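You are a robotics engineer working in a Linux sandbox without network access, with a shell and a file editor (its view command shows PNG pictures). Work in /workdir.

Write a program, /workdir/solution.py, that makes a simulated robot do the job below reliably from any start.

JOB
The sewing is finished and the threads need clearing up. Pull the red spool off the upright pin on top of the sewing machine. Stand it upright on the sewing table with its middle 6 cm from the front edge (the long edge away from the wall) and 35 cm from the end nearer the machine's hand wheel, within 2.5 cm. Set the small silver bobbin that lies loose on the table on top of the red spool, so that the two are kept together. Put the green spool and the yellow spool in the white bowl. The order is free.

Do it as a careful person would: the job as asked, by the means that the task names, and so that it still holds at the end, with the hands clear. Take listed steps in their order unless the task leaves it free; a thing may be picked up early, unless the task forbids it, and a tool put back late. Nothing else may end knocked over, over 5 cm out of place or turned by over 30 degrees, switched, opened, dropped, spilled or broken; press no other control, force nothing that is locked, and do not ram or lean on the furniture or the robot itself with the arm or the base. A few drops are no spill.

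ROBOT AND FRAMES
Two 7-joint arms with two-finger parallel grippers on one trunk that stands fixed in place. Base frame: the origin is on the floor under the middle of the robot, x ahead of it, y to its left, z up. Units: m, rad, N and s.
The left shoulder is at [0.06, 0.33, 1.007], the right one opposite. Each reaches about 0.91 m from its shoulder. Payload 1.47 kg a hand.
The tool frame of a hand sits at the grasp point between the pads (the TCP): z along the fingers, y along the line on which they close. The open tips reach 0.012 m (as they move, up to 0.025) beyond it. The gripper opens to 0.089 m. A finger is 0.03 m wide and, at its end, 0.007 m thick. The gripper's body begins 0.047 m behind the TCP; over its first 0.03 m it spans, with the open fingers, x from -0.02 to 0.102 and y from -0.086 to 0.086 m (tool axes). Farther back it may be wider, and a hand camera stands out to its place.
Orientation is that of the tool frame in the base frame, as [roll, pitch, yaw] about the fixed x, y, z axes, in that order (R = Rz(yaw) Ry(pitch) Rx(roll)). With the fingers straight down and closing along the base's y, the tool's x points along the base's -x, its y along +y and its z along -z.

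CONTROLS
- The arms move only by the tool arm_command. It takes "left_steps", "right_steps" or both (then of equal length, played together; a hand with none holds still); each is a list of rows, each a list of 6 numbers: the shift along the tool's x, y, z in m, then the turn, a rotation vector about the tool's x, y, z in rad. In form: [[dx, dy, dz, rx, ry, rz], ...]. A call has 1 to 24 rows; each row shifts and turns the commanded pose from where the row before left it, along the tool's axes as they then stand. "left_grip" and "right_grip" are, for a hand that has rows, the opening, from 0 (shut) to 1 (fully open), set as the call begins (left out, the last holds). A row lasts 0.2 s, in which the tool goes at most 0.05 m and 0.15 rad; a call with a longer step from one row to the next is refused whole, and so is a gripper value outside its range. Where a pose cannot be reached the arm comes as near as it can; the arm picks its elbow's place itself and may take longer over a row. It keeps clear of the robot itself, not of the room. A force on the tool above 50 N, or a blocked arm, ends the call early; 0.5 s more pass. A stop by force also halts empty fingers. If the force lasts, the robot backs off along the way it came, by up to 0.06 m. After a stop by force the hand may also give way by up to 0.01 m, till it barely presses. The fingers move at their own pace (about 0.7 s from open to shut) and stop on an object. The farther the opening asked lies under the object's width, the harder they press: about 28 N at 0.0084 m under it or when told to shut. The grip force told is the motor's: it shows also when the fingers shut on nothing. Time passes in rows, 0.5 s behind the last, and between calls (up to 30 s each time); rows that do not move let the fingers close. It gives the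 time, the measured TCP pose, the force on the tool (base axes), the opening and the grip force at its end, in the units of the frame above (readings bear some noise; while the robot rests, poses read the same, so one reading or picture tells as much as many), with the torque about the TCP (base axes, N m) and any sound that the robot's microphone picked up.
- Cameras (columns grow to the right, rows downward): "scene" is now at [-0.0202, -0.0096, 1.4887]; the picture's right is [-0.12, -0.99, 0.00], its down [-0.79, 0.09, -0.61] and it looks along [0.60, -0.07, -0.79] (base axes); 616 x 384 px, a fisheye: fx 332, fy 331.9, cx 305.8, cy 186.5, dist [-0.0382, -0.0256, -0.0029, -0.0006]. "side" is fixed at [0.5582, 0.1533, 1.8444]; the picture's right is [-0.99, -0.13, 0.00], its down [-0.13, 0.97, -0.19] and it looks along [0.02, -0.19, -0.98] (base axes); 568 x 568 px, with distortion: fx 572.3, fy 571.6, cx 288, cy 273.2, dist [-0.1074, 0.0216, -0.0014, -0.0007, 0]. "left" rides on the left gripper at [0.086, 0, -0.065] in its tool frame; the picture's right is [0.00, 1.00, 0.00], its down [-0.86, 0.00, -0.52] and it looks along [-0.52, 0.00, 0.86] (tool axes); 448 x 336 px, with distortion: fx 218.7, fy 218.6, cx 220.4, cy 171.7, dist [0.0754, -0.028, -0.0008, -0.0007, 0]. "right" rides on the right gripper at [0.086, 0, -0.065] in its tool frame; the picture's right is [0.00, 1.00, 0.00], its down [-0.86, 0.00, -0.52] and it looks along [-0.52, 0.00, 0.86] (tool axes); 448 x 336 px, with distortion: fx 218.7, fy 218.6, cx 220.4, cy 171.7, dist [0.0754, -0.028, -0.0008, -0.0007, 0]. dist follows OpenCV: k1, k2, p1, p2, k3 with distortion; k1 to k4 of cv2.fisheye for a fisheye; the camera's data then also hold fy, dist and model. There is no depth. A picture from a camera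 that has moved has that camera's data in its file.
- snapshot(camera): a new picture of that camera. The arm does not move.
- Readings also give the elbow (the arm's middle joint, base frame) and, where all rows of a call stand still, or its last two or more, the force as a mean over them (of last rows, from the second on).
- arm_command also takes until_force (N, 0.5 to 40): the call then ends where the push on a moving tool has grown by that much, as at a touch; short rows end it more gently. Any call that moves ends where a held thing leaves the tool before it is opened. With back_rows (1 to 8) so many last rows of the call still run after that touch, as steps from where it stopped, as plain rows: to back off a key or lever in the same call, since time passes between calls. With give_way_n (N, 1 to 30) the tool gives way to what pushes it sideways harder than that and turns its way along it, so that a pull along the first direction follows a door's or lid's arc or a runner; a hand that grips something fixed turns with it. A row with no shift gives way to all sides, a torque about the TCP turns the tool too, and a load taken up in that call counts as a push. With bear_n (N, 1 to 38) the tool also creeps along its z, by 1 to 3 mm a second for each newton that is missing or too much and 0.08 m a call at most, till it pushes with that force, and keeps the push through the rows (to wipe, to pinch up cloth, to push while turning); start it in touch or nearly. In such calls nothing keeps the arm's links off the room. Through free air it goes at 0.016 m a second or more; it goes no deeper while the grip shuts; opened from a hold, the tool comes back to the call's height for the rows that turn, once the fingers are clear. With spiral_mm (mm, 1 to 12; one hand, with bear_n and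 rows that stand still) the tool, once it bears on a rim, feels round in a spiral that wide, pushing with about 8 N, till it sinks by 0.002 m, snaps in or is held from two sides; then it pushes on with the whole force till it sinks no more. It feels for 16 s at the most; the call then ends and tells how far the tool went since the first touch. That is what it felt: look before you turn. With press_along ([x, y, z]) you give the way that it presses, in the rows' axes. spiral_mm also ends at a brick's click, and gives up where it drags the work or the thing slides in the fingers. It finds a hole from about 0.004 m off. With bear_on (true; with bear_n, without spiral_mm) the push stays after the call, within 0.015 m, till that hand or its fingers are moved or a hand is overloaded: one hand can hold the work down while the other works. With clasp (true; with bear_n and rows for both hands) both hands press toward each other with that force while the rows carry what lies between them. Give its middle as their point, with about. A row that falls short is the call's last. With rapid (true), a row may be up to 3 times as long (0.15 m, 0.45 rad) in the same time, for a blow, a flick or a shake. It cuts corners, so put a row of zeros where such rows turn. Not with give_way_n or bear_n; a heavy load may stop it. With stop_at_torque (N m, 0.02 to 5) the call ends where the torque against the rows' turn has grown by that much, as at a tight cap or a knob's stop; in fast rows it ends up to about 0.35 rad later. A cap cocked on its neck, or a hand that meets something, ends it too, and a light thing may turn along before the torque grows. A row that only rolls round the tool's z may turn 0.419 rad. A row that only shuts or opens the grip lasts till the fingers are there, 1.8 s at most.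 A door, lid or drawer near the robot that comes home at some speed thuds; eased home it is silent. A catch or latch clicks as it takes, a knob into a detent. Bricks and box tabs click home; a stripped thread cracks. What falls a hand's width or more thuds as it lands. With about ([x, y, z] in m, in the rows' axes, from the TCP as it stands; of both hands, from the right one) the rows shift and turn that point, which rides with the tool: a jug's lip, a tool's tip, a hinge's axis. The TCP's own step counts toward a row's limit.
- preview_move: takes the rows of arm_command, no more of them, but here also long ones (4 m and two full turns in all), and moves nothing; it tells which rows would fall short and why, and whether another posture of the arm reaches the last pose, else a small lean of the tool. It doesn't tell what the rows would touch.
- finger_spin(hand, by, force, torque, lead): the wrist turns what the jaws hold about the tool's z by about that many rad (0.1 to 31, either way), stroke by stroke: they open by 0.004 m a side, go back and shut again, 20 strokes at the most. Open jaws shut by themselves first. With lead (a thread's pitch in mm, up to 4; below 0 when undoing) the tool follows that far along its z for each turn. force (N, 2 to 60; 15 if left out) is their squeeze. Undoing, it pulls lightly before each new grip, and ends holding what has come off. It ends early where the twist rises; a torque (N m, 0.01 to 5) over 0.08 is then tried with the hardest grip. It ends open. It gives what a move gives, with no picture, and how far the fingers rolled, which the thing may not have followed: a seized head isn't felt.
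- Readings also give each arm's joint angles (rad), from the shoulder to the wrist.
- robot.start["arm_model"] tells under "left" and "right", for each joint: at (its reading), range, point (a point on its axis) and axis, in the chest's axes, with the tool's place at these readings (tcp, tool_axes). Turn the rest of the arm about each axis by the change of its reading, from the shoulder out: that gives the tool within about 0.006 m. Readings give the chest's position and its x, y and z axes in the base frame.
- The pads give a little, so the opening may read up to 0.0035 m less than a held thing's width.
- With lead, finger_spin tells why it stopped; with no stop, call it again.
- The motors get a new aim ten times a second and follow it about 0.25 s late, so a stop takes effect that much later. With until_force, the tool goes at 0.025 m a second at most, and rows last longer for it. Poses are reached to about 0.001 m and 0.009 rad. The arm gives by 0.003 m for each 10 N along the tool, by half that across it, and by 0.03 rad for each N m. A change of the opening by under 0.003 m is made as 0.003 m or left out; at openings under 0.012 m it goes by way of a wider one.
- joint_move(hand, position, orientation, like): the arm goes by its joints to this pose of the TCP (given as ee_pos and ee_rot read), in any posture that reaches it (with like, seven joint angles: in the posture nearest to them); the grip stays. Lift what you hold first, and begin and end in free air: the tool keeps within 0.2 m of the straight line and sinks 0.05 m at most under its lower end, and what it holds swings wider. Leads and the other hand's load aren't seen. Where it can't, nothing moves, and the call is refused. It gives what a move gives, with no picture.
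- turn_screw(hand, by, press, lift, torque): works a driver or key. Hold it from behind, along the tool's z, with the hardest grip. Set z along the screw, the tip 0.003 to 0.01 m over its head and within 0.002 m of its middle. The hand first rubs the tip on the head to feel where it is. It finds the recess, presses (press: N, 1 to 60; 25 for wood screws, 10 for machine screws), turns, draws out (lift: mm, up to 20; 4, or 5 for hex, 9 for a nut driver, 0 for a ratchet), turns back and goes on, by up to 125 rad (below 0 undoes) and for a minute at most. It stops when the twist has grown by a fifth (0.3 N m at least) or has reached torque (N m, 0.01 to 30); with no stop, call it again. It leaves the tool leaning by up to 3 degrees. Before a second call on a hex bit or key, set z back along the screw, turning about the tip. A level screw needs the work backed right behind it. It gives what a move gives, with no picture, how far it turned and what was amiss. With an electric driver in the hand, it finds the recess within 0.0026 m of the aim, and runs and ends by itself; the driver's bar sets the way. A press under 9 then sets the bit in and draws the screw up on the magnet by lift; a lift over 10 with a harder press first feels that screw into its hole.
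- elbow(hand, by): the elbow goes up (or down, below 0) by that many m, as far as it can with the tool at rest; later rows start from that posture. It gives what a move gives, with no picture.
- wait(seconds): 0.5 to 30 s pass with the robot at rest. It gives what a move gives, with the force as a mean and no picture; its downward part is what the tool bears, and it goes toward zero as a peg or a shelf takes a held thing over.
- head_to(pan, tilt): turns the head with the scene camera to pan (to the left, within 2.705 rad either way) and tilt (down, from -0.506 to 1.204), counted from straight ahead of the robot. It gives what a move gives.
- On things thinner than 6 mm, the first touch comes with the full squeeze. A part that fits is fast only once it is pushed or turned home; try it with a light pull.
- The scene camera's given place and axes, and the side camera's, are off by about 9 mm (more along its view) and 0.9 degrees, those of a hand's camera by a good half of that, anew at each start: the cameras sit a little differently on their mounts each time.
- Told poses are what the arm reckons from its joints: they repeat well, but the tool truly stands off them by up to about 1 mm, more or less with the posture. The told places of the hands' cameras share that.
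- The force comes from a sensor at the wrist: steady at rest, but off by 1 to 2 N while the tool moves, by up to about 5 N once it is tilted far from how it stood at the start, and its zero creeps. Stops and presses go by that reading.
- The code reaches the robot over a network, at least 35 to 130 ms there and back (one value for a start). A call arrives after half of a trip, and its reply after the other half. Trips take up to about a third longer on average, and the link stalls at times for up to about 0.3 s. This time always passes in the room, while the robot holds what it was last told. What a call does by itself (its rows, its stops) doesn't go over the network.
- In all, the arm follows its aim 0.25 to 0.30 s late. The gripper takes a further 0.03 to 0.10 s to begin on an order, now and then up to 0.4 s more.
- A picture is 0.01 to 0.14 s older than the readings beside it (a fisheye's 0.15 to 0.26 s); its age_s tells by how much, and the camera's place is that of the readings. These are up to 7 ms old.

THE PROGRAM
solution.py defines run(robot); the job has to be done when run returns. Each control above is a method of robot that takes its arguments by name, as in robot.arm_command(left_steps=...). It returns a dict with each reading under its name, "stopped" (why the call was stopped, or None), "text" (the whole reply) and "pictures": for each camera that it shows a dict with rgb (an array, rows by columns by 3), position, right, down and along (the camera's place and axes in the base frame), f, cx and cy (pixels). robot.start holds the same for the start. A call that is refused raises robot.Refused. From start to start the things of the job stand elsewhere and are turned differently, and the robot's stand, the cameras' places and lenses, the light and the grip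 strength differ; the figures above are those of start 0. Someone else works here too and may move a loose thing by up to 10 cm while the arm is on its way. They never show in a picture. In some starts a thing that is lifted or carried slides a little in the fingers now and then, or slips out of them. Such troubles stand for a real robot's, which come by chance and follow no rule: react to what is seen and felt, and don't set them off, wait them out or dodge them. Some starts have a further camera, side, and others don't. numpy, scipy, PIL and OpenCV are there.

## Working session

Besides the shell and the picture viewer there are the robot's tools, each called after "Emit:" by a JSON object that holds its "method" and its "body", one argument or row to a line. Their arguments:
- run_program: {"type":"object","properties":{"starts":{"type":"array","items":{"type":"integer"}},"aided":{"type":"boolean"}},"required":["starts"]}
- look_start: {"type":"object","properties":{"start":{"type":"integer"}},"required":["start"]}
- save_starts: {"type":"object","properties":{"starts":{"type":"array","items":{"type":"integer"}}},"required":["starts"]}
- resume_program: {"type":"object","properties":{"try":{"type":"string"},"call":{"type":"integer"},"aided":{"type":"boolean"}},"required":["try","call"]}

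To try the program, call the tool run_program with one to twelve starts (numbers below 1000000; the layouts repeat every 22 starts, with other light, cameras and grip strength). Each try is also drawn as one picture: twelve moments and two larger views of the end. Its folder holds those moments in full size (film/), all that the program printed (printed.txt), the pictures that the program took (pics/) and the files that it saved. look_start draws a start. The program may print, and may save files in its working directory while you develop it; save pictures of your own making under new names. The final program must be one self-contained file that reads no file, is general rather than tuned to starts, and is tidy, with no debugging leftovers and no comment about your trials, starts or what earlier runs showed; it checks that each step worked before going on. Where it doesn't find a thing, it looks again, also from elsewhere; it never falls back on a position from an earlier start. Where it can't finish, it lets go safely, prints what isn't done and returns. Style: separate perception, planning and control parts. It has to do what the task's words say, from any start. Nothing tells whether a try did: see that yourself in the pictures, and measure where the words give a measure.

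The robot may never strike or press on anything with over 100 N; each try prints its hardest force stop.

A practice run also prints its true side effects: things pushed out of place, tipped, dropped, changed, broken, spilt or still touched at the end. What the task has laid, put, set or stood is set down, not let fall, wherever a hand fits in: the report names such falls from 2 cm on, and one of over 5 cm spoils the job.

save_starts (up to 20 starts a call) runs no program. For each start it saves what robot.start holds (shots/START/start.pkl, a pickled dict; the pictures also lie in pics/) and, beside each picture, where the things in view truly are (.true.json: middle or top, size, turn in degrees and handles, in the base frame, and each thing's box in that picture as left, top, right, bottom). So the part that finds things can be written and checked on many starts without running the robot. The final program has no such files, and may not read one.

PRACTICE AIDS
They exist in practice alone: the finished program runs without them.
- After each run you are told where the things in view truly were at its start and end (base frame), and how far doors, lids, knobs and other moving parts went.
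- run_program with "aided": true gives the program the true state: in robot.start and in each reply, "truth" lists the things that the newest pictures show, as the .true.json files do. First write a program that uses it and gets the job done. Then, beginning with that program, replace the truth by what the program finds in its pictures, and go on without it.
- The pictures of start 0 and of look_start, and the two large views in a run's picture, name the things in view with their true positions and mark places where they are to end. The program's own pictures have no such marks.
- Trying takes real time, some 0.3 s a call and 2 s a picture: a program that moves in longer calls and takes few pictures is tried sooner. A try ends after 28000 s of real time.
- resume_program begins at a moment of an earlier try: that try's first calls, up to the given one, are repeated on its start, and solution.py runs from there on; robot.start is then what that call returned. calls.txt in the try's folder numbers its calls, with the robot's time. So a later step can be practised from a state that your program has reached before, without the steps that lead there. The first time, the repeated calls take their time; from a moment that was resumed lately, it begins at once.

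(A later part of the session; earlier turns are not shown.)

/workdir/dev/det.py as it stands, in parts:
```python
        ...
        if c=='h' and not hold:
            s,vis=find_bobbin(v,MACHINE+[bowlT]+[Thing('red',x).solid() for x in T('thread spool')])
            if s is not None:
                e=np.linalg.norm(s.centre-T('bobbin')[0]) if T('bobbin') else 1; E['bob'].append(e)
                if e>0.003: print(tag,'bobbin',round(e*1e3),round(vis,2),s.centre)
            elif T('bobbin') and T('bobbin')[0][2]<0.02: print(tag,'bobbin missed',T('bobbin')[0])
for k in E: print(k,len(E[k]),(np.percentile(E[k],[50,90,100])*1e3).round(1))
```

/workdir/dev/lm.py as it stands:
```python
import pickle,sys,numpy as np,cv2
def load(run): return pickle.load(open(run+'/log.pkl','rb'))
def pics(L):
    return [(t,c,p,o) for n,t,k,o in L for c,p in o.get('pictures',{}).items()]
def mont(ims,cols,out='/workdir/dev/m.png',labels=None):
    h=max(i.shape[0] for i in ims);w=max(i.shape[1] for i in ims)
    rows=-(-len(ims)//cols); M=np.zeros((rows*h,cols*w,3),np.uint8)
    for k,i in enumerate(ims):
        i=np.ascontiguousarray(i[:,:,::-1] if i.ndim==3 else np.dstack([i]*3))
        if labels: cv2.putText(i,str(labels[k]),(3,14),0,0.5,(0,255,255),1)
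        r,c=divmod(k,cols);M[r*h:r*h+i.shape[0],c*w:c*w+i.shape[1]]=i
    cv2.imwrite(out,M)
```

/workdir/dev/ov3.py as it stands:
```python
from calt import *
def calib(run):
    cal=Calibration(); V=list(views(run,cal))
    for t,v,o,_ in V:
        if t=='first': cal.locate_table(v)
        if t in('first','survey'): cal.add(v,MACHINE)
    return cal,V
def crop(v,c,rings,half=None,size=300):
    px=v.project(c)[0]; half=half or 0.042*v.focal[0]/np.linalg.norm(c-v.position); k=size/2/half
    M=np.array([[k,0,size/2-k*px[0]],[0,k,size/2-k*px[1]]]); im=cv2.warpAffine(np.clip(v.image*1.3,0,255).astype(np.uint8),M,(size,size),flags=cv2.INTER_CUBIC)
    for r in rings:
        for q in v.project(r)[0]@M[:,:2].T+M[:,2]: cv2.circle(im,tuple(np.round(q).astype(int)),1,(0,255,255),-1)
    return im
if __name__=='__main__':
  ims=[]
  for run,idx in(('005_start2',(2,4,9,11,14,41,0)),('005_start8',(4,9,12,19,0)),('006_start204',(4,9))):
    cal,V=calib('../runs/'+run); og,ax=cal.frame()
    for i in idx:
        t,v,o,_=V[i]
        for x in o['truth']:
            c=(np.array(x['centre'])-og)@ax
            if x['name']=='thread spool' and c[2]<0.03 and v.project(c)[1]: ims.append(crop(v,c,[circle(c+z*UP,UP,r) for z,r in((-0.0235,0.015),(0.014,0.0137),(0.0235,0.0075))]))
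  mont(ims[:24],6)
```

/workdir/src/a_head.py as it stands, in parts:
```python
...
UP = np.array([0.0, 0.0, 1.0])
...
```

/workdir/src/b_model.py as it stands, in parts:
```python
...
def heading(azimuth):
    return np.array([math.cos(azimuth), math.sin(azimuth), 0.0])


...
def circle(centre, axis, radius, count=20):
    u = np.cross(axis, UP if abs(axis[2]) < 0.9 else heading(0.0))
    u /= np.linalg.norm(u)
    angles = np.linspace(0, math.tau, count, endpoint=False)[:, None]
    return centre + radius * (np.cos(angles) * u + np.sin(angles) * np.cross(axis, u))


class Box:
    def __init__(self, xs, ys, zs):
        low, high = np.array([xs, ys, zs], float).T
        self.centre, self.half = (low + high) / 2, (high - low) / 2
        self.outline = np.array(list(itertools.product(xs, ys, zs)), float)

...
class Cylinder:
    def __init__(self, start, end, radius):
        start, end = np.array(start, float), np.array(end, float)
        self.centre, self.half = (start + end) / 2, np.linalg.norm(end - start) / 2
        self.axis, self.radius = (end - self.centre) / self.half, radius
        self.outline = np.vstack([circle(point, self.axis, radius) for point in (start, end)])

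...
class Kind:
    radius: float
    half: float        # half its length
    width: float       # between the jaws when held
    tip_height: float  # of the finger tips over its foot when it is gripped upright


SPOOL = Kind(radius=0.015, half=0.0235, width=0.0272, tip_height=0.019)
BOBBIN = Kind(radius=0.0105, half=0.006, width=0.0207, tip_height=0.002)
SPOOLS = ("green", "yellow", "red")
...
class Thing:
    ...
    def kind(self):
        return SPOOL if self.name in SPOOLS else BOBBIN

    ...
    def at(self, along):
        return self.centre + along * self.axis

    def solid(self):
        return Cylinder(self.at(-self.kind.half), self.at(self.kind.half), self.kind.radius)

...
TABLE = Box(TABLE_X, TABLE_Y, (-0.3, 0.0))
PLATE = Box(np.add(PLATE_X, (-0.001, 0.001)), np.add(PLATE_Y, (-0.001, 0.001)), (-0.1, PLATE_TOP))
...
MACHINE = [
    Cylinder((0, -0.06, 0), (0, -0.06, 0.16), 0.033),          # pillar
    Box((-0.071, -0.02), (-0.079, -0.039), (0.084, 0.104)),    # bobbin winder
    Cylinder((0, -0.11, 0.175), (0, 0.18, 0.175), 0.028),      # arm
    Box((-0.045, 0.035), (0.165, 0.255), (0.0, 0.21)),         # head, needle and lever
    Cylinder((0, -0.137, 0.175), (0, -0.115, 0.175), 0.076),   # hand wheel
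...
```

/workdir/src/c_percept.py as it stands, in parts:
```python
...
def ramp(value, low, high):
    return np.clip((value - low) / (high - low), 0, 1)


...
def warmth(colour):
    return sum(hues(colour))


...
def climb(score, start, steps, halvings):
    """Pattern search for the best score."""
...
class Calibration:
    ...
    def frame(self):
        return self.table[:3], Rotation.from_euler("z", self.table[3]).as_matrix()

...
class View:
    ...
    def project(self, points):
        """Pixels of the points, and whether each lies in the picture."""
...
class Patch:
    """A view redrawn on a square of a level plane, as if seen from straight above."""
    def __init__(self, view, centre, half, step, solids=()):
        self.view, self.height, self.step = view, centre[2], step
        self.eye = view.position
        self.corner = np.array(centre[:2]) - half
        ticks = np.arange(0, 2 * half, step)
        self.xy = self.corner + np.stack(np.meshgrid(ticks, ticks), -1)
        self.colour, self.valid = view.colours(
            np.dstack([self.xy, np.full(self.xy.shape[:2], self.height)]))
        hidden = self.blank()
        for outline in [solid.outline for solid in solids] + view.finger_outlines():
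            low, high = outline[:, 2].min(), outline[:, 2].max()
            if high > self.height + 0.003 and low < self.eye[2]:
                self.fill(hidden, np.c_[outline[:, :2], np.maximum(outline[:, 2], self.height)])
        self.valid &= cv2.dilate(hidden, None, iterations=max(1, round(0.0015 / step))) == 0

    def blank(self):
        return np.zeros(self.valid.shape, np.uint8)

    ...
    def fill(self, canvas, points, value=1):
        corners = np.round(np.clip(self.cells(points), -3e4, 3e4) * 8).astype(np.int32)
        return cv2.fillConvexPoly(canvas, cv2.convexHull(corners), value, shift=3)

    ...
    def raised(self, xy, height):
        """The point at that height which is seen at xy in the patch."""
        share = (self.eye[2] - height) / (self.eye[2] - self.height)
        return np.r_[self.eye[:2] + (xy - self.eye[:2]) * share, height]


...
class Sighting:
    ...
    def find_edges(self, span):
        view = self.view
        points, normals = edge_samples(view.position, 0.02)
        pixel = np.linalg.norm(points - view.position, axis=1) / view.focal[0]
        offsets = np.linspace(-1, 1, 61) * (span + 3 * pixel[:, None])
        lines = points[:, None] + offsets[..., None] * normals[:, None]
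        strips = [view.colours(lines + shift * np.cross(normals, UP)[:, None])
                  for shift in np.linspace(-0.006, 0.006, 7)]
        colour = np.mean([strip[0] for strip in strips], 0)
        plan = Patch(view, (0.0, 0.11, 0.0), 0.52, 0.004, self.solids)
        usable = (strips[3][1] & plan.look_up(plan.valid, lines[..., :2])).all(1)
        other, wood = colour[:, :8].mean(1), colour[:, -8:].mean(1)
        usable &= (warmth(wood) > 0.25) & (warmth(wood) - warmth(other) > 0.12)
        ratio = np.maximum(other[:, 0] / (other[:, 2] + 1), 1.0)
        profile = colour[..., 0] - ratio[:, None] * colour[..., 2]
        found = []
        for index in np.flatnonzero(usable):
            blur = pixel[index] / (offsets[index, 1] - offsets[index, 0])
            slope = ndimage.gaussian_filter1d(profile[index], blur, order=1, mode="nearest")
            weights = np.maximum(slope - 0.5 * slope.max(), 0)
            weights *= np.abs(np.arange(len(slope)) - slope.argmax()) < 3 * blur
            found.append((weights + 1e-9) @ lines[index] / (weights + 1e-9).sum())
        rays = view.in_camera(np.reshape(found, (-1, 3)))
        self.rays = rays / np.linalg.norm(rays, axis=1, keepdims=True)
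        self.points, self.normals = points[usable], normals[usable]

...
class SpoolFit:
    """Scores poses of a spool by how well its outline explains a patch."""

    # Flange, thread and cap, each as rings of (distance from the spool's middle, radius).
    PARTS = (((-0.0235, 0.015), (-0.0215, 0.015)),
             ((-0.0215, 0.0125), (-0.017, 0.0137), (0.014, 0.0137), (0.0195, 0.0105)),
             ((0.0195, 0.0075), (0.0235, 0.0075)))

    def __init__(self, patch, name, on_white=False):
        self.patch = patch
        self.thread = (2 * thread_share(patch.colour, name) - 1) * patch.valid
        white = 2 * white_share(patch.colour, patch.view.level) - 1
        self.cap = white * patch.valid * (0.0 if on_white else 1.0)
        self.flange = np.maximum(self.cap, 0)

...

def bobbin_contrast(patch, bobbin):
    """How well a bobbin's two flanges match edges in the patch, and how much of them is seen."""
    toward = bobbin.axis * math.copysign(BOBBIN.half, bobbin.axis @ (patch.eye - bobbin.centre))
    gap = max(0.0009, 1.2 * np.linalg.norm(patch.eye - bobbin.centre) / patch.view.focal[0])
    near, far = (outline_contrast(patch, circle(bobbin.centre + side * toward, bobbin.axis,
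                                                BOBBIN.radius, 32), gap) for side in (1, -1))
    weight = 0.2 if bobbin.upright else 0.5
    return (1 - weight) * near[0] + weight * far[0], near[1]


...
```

```bash
cd /workdir && python3 - <<'E'
p='src/c_percept.py'; s=open(p).read()
a=s.index("    PARTS = ("); b=s.index("    def __init__(self, patch, name, on_white")
s=s[:a]+'''    PARTS = (((-0.0235, 0.0145), (-0.0215, 0.0145)),
             ((-0.0215, 0.0112), (-0.0145, 0.0133), (0.0195, 0.0133), (0.025, 0.0098)),
             ((0.025, 0.008), (0.028, 0.008)))

'''+s[b:]
open(p,'w').write(s)
p='src/b_model.py'; s=open(p).read()
s=s.replace("""        return Cylinder(self.at(-self.kind.half), self.at(self.kind.half), self.kind.radius)""","""        kind = self.kind
        return Cylinder(self.at(-kind.half), self.at(kind.half + kind.cap), kind.radius)""")
s=s.replace("""    width: float       # between""","""    cap: float         # how far a cap stands out at its top
    width: float       # between""").replace("half=0.0235, width","half=0.0235, cap=0.0045, width").replace("half=0.006, width","half=0.006, cap=0.0, width")
open(p,'w').write(s)
E
cd dev; cat > bob.py <<'E'
from ov3 import *
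ims=[];lab=[]
for run in sorted(glob.glob('../runs/00[56]*')):
    cal,V=calib(run); og,ax=cal.frame(); k=0
    for t,v,o,_ in V:
        if v.camera=='scene' or t.endswith(('lift','look','above','left')) or t in('redhover','redat','greenat','yellowat','yellowhover','greenhover'): continue
        for x in o['truth']:
            c=(np.array(x['centre'])-og)@ax
            if x['name']=='bobbin' and c[2]<0.03 and v.project(c)[1] and np.linalg.norm(c-v.position)<0.45:
                p=Patch(v,c+0.006*UP,0.025,0.0005); r=np.linalg.norm(p.xy-c[:2],axis=-1); w=warmth(p.colour)
                ims.append(crop(v,c,[circle(c+z*UP,UP,0.0105,12) for z in(0.006,)],size=160)); lab.append(f"{np.median(w[r<0.008]):.2f} {np.median(w[r>0.017]):.2f} {bobbin_contrast(p,Thing('bobbin',c))[0]:.2f}")
mont(ims[:72],12,labels=lab); print(len(ims))
E
python3 bob.py
```

```text
60
```

View /workdir/dev/m.png

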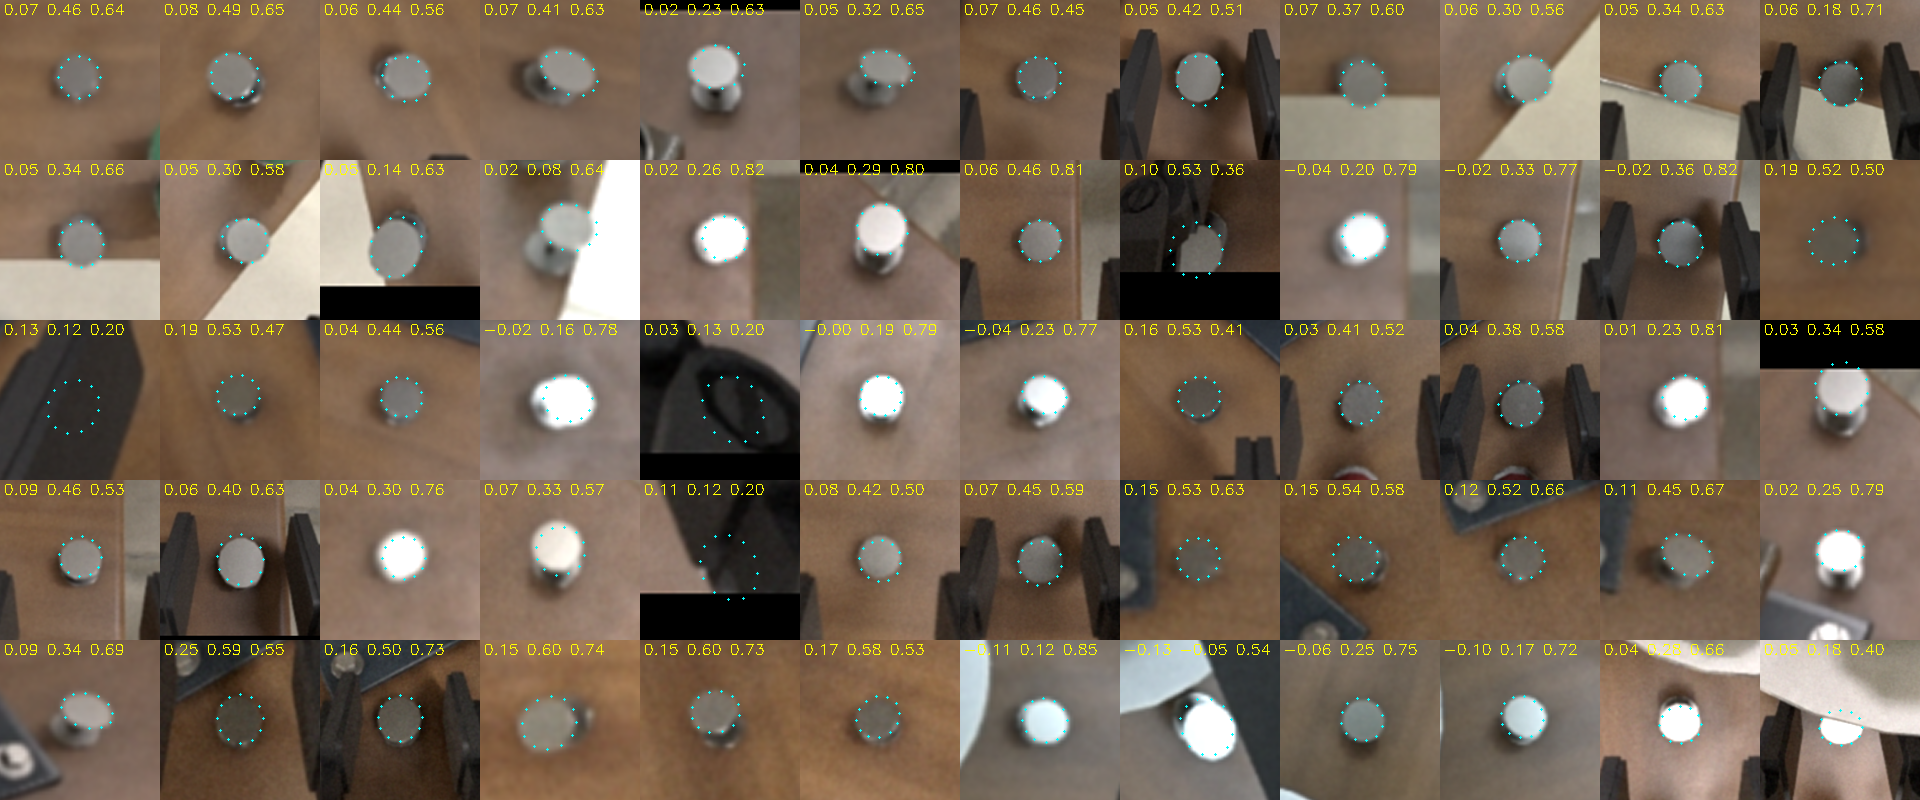

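```bash
cd /workdir && python3 - <<'E'
p='src/c_percept.py'; s=open(p).read()
a=s.index("def bobbin_contrast(")
s=s[:a]+'''def bare_wood(patch):
    """The part of a patch in which only the table's top is to be seen."""
    top, plate = (patch.fill(patch.blank(), box.outline[1::2]) for box in (TABLE, PLATE))
    margin = math.ceil(0.002 / patch.step)
    return patch.valid & (cv2.erode(top & ~plate, None, iterations=margin) > 0)


class BobbinFit:
    """Scores poses of a bobbin by how well its outline covers what is greyer than the wood."""

    PARTS = ((-0.006, -0.0048, BOBBIN.radius), (-0.005, 0.005, 0.005), (0.0048, 0.006, BOBBIN.radius))

    def __init__(self, patch, xy):
        self.patch, self.wood = patch, bare_wood(patch)
        warm = warmth(patch.colour)
        near = self.wood & (np.linalg.norm(patch.xy - xy, axis=-1) < 0.012)
        usual = np.median(warm[self.wood]) if near.any() else 0.0
        self.contrast = usual - np.percentile(warm[near], 20) if near.any() else 0.0
        self.grey = (2 * ramp((usual - warm) / max(self.contrast, 0.1), 0.3, 0.7) - 1) * self.wood

    def outline(self, bobbin):
        ring, canvas = circle(0.0, bobbin.axis, 1.0), self.patch.blank()
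        for *ends, radius in self.PARTS:
            self.patch.fill(canvas, np.vstack([bobbin.at(end) + radius * ring for end in ends]))
        return canvas

    def score(self, bobbin):
        return self.grey[self.outline(bobbin) > 0].sum()

    def quality(self, bobbin):
        """How grey it is within the outline and wooden around it, and the share that is visible."""
        outline = self.outline(bobbin)
        gap = ndimage.distance_transform_edt(outline == 0) * self.patch.step
        inside, around = self.wood & (gap == 0), self.wood & (gap > 0.002) & (gap < 0.009)
        if not (inside.any() and around.any()):
            return 0.0, 0.0
        match = (self.grey[inside] > 0).mean() - 2 * (self.grey[around] > 0).mean()
        return match * min(self.contrast / 0.15, 1.0), inside.sum() / outline.sum()


def fit_bobbin(view, point, solids):
    """Fit a bobbin, flat or on its rim, around a point; gives it, its match and its visible share."""
    patch = Patch(view, point, 0.036, 0.0005, solids)
    fit = BobbinFit(patch, point[:2])

    def flat(values):
        return Thing("bobbin", np.r_[values, BOBBIN.half])

    def on_rim(values):
        return Thing("bobbin", np.r_[values[:2], BOBBIN.radius], heading(values[2]))

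    score, values = climb(lambda v: fit.score(flat(v)), patch.raised(point[:2], BOBBIN.half)[:2],
                          (0.002, 0.002), 3)
    bobbin, xy = flat(values), patch.raised(point[:2], BOBBIN.radius)[:2]
    if fit.quality(bobbin)[0] < 0.85:
        other, values = max((climb(lambda v: fit.score(on_rim(v)), [*xy, angle], (0.002, 0.002, 0.3), 3)
                             for angle in np.arange(0, math.pi, math.pi / 4)), key=lambda r: r[0])
        if other > 1.12 * score:
            bobbin = on_rim(values)
    return (bobbin, *fit.quality(bobbin))


def find_bobbin(view, solids):
    """The bobbin, as a small grey spot on the wood, and the share of it that is seen."""
    patch = Patch(view, (-0.05, -0.02, 1.5 * BOBBIN.half), 0.36, 0.0012, solids)
    wood = bare_wood(patch) & (np.linalg.norm(patch.xy - patch.eye[:2], axis=-1) < 0.4)
    radius = np.hypot(*np.mgrid[-20:21, -20:21]) * patch.step
    warm = (warmth(patch.colour) * wood).astype(np.float32)
    means = []
    for kernel in (radius < 0.009, (radius > 0.015) & (radius < 0.024)):
        kernel = kernel / kernel.sum()
        share = cv2.filter2D(wood.astype(np.float32), -1, kernel)
        means.append(np.where(share > 0.3, cv2.filter2D(warm, -1, kernel) / (share + 1e-6), np.nan))
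    response = np.nan_to_num(means[1] - means[0]) * wood
    peaks = np.flatnonzero((response == ndimage.maximum_filter(response, 21)) & (response > 0.08))
    fits = [fit_bobbin(view, np.r_[patch.xy.reshape(-1, 2)[peak], patch.height], solids)
            for peak in sorted(peaks, key=lambda index: -response.flat[index])[:6]]
    fits = [fit for fit in fits if fit[1] > 0.55 and fit[2] > 0.4]
    return max(fits, key=lambda fit: fit[1] * fit[2])[::2] if fits else (None, 0.0)
'''
s=s.replace("usable &= (warmth(wood) > 0.25) & (warmth(wood) - warmth(other) > 0.12)","usable &= (warmth(wood) > 0.1) & (warmth(wood) - warmth(other) > 0.12)")
s=s.replace("iterations=max(1, round(0.0015 / step))","iterations=math.ceil(0.002 / step)")
open(p,'w').write(s)
p='dev/det.py'; s=open(p).read()
s=s.replace("print(tag,'bobbin',round(e*1e3),round(vis,2),s.centre)","print(tag,'bobbin',round(e*1e3),round(vis,2),s.centre,s.upright,np.round(fit_bobbin(v,s.centre,SOL)[1],2))")
s=s.replace("s,vis=find_bobbin(v,MACHINE+[bowlT]+[Thing('red',x).solid() for x in T('thread spool')])","SOL=MACHINE+[bowlT]+[Thing('red',x).solid() for x in T('thread spool')]; s,vis=find_bobbin(v,SOL)")
s=s.replace("elif T('bobbin') and T('bobbin')[0][2]<0.02: print(tag,'bobbin missed',T('bobbin')[0])","elif T('bobbin') and T('bobbin')[0][2]<0.02 and fit_bobbin(v,T('bobbin')[0],SOL)[2]>0.4: print(tag,'bobbin missed',T('bobbin')[0],np.round(fit_bobbin(v,T('bobbin')[0],SOL)[1:],2))")
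s=s.replace("if e>0.003: print(tag,'bobbin'","if e>0.004 or not s.upright: print(tag,'bobbin'")
open(p,'w').write(s)
E
cd dev; time (python3 det.py ../runs/005* ../runs/006_start{105,204,313} > /tmp/a.txt & python3 det.py ../runs/006_start{412,520,627,770,865} > /tmp/b.txt; wait); cat /tmp/a.txt /tmp/b.txt | grep -v inbowl | head -110
```

```text
_start2 11 greenhover r yellow  31 1.0 True
_start2 11 greenhover r bobbin 190 0.74 [-0.1669 -0.3223  0.006 ] True 0.88
_start2 33 park s red  10 1.0 False
_start2 40 park s red  11 1.0 False
_start2 43 park s red  11 1.0 False
_start8 0 first s green  11 1.0 False
_start8 0 first s yellow  11 1.0 False
_start8 5 park s green  11 1.0 False
_start8 5 park s yellow  11 1.0 False
_start8 10 park s green  11 1.0 False
_start8 10 park s yellow  11 1.0 False
_start8 17 park s yellow  11 1.0 False
_start8 31 park s red  12 1.0 False
_start8 38 park s red  13 1.0 False
_start8 39 end r red  5 1.0 True
_start8 41 park s red  12 1.0 False
tart105 0 first s yellow  9 1.0 False
tart105 5 park s yellow  9 1.0 False
tart105 10 park s yellow  9 1.0 False
tart204 9 survey l bobbin missed [-0.067  -0.3487  0.0048] [0.78 0.45]
tart204 31 park s red  11 1.0 False
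tart204 36 bobbinabove r bowl 6 0.57
tart204 38 park s red  12 1.0 False
tart204 41 park s red  11 1.0 False
tart313 3 survey r bobbin 489 0.41 [-0.1329  0.1327  0.006 ] True 0.86
tart313 9 survey l bobbin missed [-0.0198 -0.3432  0.0039] [0.76 0.9 ]
tart313 12 greenat r bobbin 471 0.41 [-0.2051  0.09    0.006 ] True 0.76
tart313 30 redleft r bobbin 697 0.64 [-0.1493  0.3415  0.006 ] True 0.86
tart313 31 park s red  11 1.0 False
tart313 38 park s red  11 1.0 False
tart313 39 end r red  4 1.0 True
tart313 41 park s red  12 1.0 False
bowls 35 [2.8 4.3 4.5]
spools 66 [ 3.1 11.1 13.4]
spoolh 99 [ 2.3  3.1 31.3]
bob 34 [  1.7 133.4 696.8]
bowlh 77 [2.  3.5 6.1]
spoolhb 44 [ 2.3  5.9 78.8]
spoolsb 20 [ 8.6 11.  13.9]
tart412 0 first s yellow  9 1.0 False
tart412 5 park s yellow  10 1.0 False
tart412 15 greenleft r green  4 0.7 False
tart412 16 park s green  5 1.0 False
tart412 16 park s yellow  10 1.0 False
tart412 18 yellowat r bobbin 314 0.52 [ 0.0054 -0.3249  0.006 ] True 0.75
tart412 23 park s green  5 1.0 False
tart412 24 redhover r green  1 0.72 False
tart412 30 park s green  5 1.0 False
tart412 31 bobbinhover l green  2 1.0 False
tart412 32 bobbinat l green  2 1.0 False
tart412 36 bobbinleft l green  2 1.0 False
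tart412 36 bobbinleft l bobbin 128 0.45 [-0.175  -0.1363  0.006 ] True 0.76
tart412 37 park s green  6 1.0 False
tart412 37 park s red  13 1.0 False
tart412 38 end r green  1 1.0 False
tart412 38 end r red  6 1.0 True
tart412 39 end r green  1 1.0 False
tart412 40 park s green  6 1.0 False
tart412 40 park s red  13 1.0 False
tart520 0 first s yellow  9 1.0 False
tart520 1 survey r bowl 9 0.4
tart520 3 survey r bobbin 82 0.42 [-0.0987 -0.2872  0.006 ] True 0.63
tart520 5 park s yellow  9 1.0 False
tart520 9 survey l bobbin missed [-0.0423 -0.3463  0.0054] [0.81 0.79]
tart520 10 park s yellow  11 1.0 False
tart520 17 park s yellow  12 1.0 False
tart520 33 park s red  13 1.0 False
tart520 40 park s red  14 1.0 False
tart520 41 end r red  4 1.0 True
tart520 43 park s red  12 1.0 False
tart627 0 first s yellow  9 1.0 False
tart627 4 survey r yellow  4 1.0 True
tart627 5 park s yellow  10 1.0 False
tart627 9 survey l bobbin missed [-0.0613 -0.3163  0.0034] [0.91 1.  ]
tart627 10 park s yellow  10 1.0 False
tart627 17 park s yellow  9 1.0 False
tart627 38 park s red  10 1.0 False
tart627 39 end r red  4 1.0 True
tart627 39 end r bobbin 81 0.42 [-0.2328  0.0189  0.006 ] True 0.72
tart627 41 park s red  9 1.0 False
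tart770 7 survey l bobbin 342 0.66 [0.0989 0.1464 0.0105] False 0.56
tart770 38 park s red  11 1.0 False
tart770 39 end r red  5 1.0 True
tart770 41 park s red  11 1.0 False
tart865 17 park s yellow  10 1.0 False
tart865 38 park s red  12 1.0 False
tart865 41 park s red  12 1.0 False
bowls 40 [3.5 4.7 4.7]
spools 80 [ 3.5 11.2 13.7]
spoolh 93 [1.7 3.6 5.6]
bob 51 [  1.5   3.5 341.7]
bowlh 73 [2.  4.3 9.3]
spoolhb 44 [ 1.9 13.8 29.4]
spoolsb 24 [11.  14.3 14.8]
real	1m42.628s
user	3m10.418s
sys	0m2.795s
```

```bash
cat /tmp/a.txt /tmp/b.txt | grep inbowl | grep -v " s " | head -50; cd /workdir/dev; python3 - <<'E'
from lm import *
L=load('../runs/006_start204')
for n,t,k,o in L:
    if t.startswith('bobbin') or t=='park':
        b=[x['centre'] for x in o.get('truth',[]) if x['name']=='bobbin']
        if t!='park' or b: print(n,t,o.get('time'),b,o.get('right_ee_pos'))
E
```

```text
_start8 23 yellowleft r yellow inbowl 6 1.0 True
_start8 30 redleft r yellow inbowl 5 1.0 True
_start8 37 bobbinleft r yellow inbowl 5 1.0 True
_start8 40 end r yellow inbowl 5 1.0 True
tart105 17 slip r green inbowl 79 0.77 False
tart204 39 end r green inbowl 19 1.0 False
tart313 23 yellowleft r green inbowl 5 1.0 True
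tart313 30 redleft r green inbowl 6 1.0 True
tart313 37 bobbinleft r green inbowl 6 1.0 True
tart313 39 end r green inbowl 10 0.95 True
tart313 40 end r green inbowl 6 1.0 True
tart520 41 end r green inbowl 20 1.0 False
tart627 23 yellowleft r yellow inbowl 4 1.0 True
tart627 39 end r green inbowl 29 0.62 False
tart627 39 end r yellow inbowl 18 0.56 False
tart770 39 end r yellow inbowl 19 1.0 False
tart865 39 end r green inbowl 27 1.0 False
snapshot park None [[0.749, -0.338, 0.766]] None
arm_command park 32.0 [[0.749, -0.338, 0.766]] [0.4402, -0.4002, 1.1001]
snapshot park None [[0.749, -0.338, 0.766]] None
preview_move park None [[0.749, -0.338, 0.766]] None
arm_command park 50.7 [[0.749, -0.338, 0.766]] [0.4404, -0.3995, 1.1001]
arm_command park 54.7 [[0.749, -0.338, 0.766]] [0.6346, -0.1124, 0.8591]
snapshot park None [[0.749, -0.338, 0.766]] None
preview_move park None [[0.749, -0.338, 0.766]] None
arm_command park 85.2 [[0.749, -0.338, 0.766]] [0.4388, -0.399, 1.0995]
arm_command park 88.5 [[0.749, -0.338, 0.766]] [0.7376, -0.1955, 0.8471]
snapshot park None [[0.749, -0.338, 0.766]] None
preview_move park None [[0.749, -0.338, 0.766]] None
arm_command park 119.0 [[0.749, -0.338, 0.766]] [0.4399, -0.3996, 1.0998]
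arm_command park 123.6 [[0.749, -0.338, 0.766]] [0.7704, -0.0104, 1.0588]
snapshot park None [[0.749, -0.338, 0.766]] None
preview_move park None [[0.749, -0.338, 0.766]] None
arm_command park 149.9 [[0.749, -0.338, 0.766]] [0.4403, -0.3999, 1.0984]
arm_command park 153.6 [[0.749, -0.338, 0.766]] [0.7223, -0.3392, 0.8469]
snapshot bobbinhover None [[0.749, -0.338, 0.766]] None
arm_command bobbinhover 157.6 [[0.703, -0.309, 0.766]] [0.7452, -0.3382, 0.79]
snapshot bobbinat None [[0.703, -0.309, 0.766]] None
arm_command bobbinat 158.9 [[0.703, -0.309, 0.766]] [0.7452, -0.3382, 0.79]
arm_command bobbinat 159.9 [[0.703, -0.309, 0.766]] [0.7449, -0.3378, 0.8054]
snapshot bobbinlift None [[0.703, -0.309, 0.766]] None
arm_command bobbinlift 164.0 [[0.703, -0.309, 0.766]] [0.6152, -0.059, 0.8057]
arm_command bobbinlift 165.4 [[0.703, -0.309, 0.766]] [0.6015, -0.0272, 0.8617]
snapshot bobbinlook None [[0.703, -0.309, 0.766]] None
arm_command bobbinlook 170.8 [[0.703, -0.309, 0.766]] [0.4997, 0.1812, 0.9078]
arm_command bobbinlook 172.8 [[0.703, -0.309, 0.766]] [0.4679, 0.2416, 0.9202]
arm_command bobbinlook 173.6 [[0.703, -0.309, 0.766]] [0.4688, 0.2417, 0.9202]
snapshot bobbinabove None [[0.703, -0.309, 0.766]] None
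arm_command bobbinabove 174.6 [[0.703, -0.309, 0.766]] [0.4689, 0.2404, 0.9161]
arm_command bobbinabove 177.6 [[0.703, -0.309, 0.766]] [0.4688, 0.2427, 0.8985]
arm_command bobbinabove 178.6 [[0.703, -0.309, 0.766]] [0.469, 0.2426, 0.8986]
arm_command bobbinabove 180.2 [[0.703, -0.309, 0.766]] [0.4692, 0.2425, 0.9485]
snapshot bobbinleft None [[0.703, -0.309, 0.766]] None
arm_command bobbinleft 184.7 [[0.703, -0.309, 0.766]] [0.4403, -0.4001, 1.0986]
snapshot park None [[0.703, -0.309, 0.766]] None
arm_command park 188.1 [[0.703, -0.309, 0.766]] [0.541, -0.0433, 0.8706]
snapshot park None [[0.703, -0.309, 0.766]] None
```

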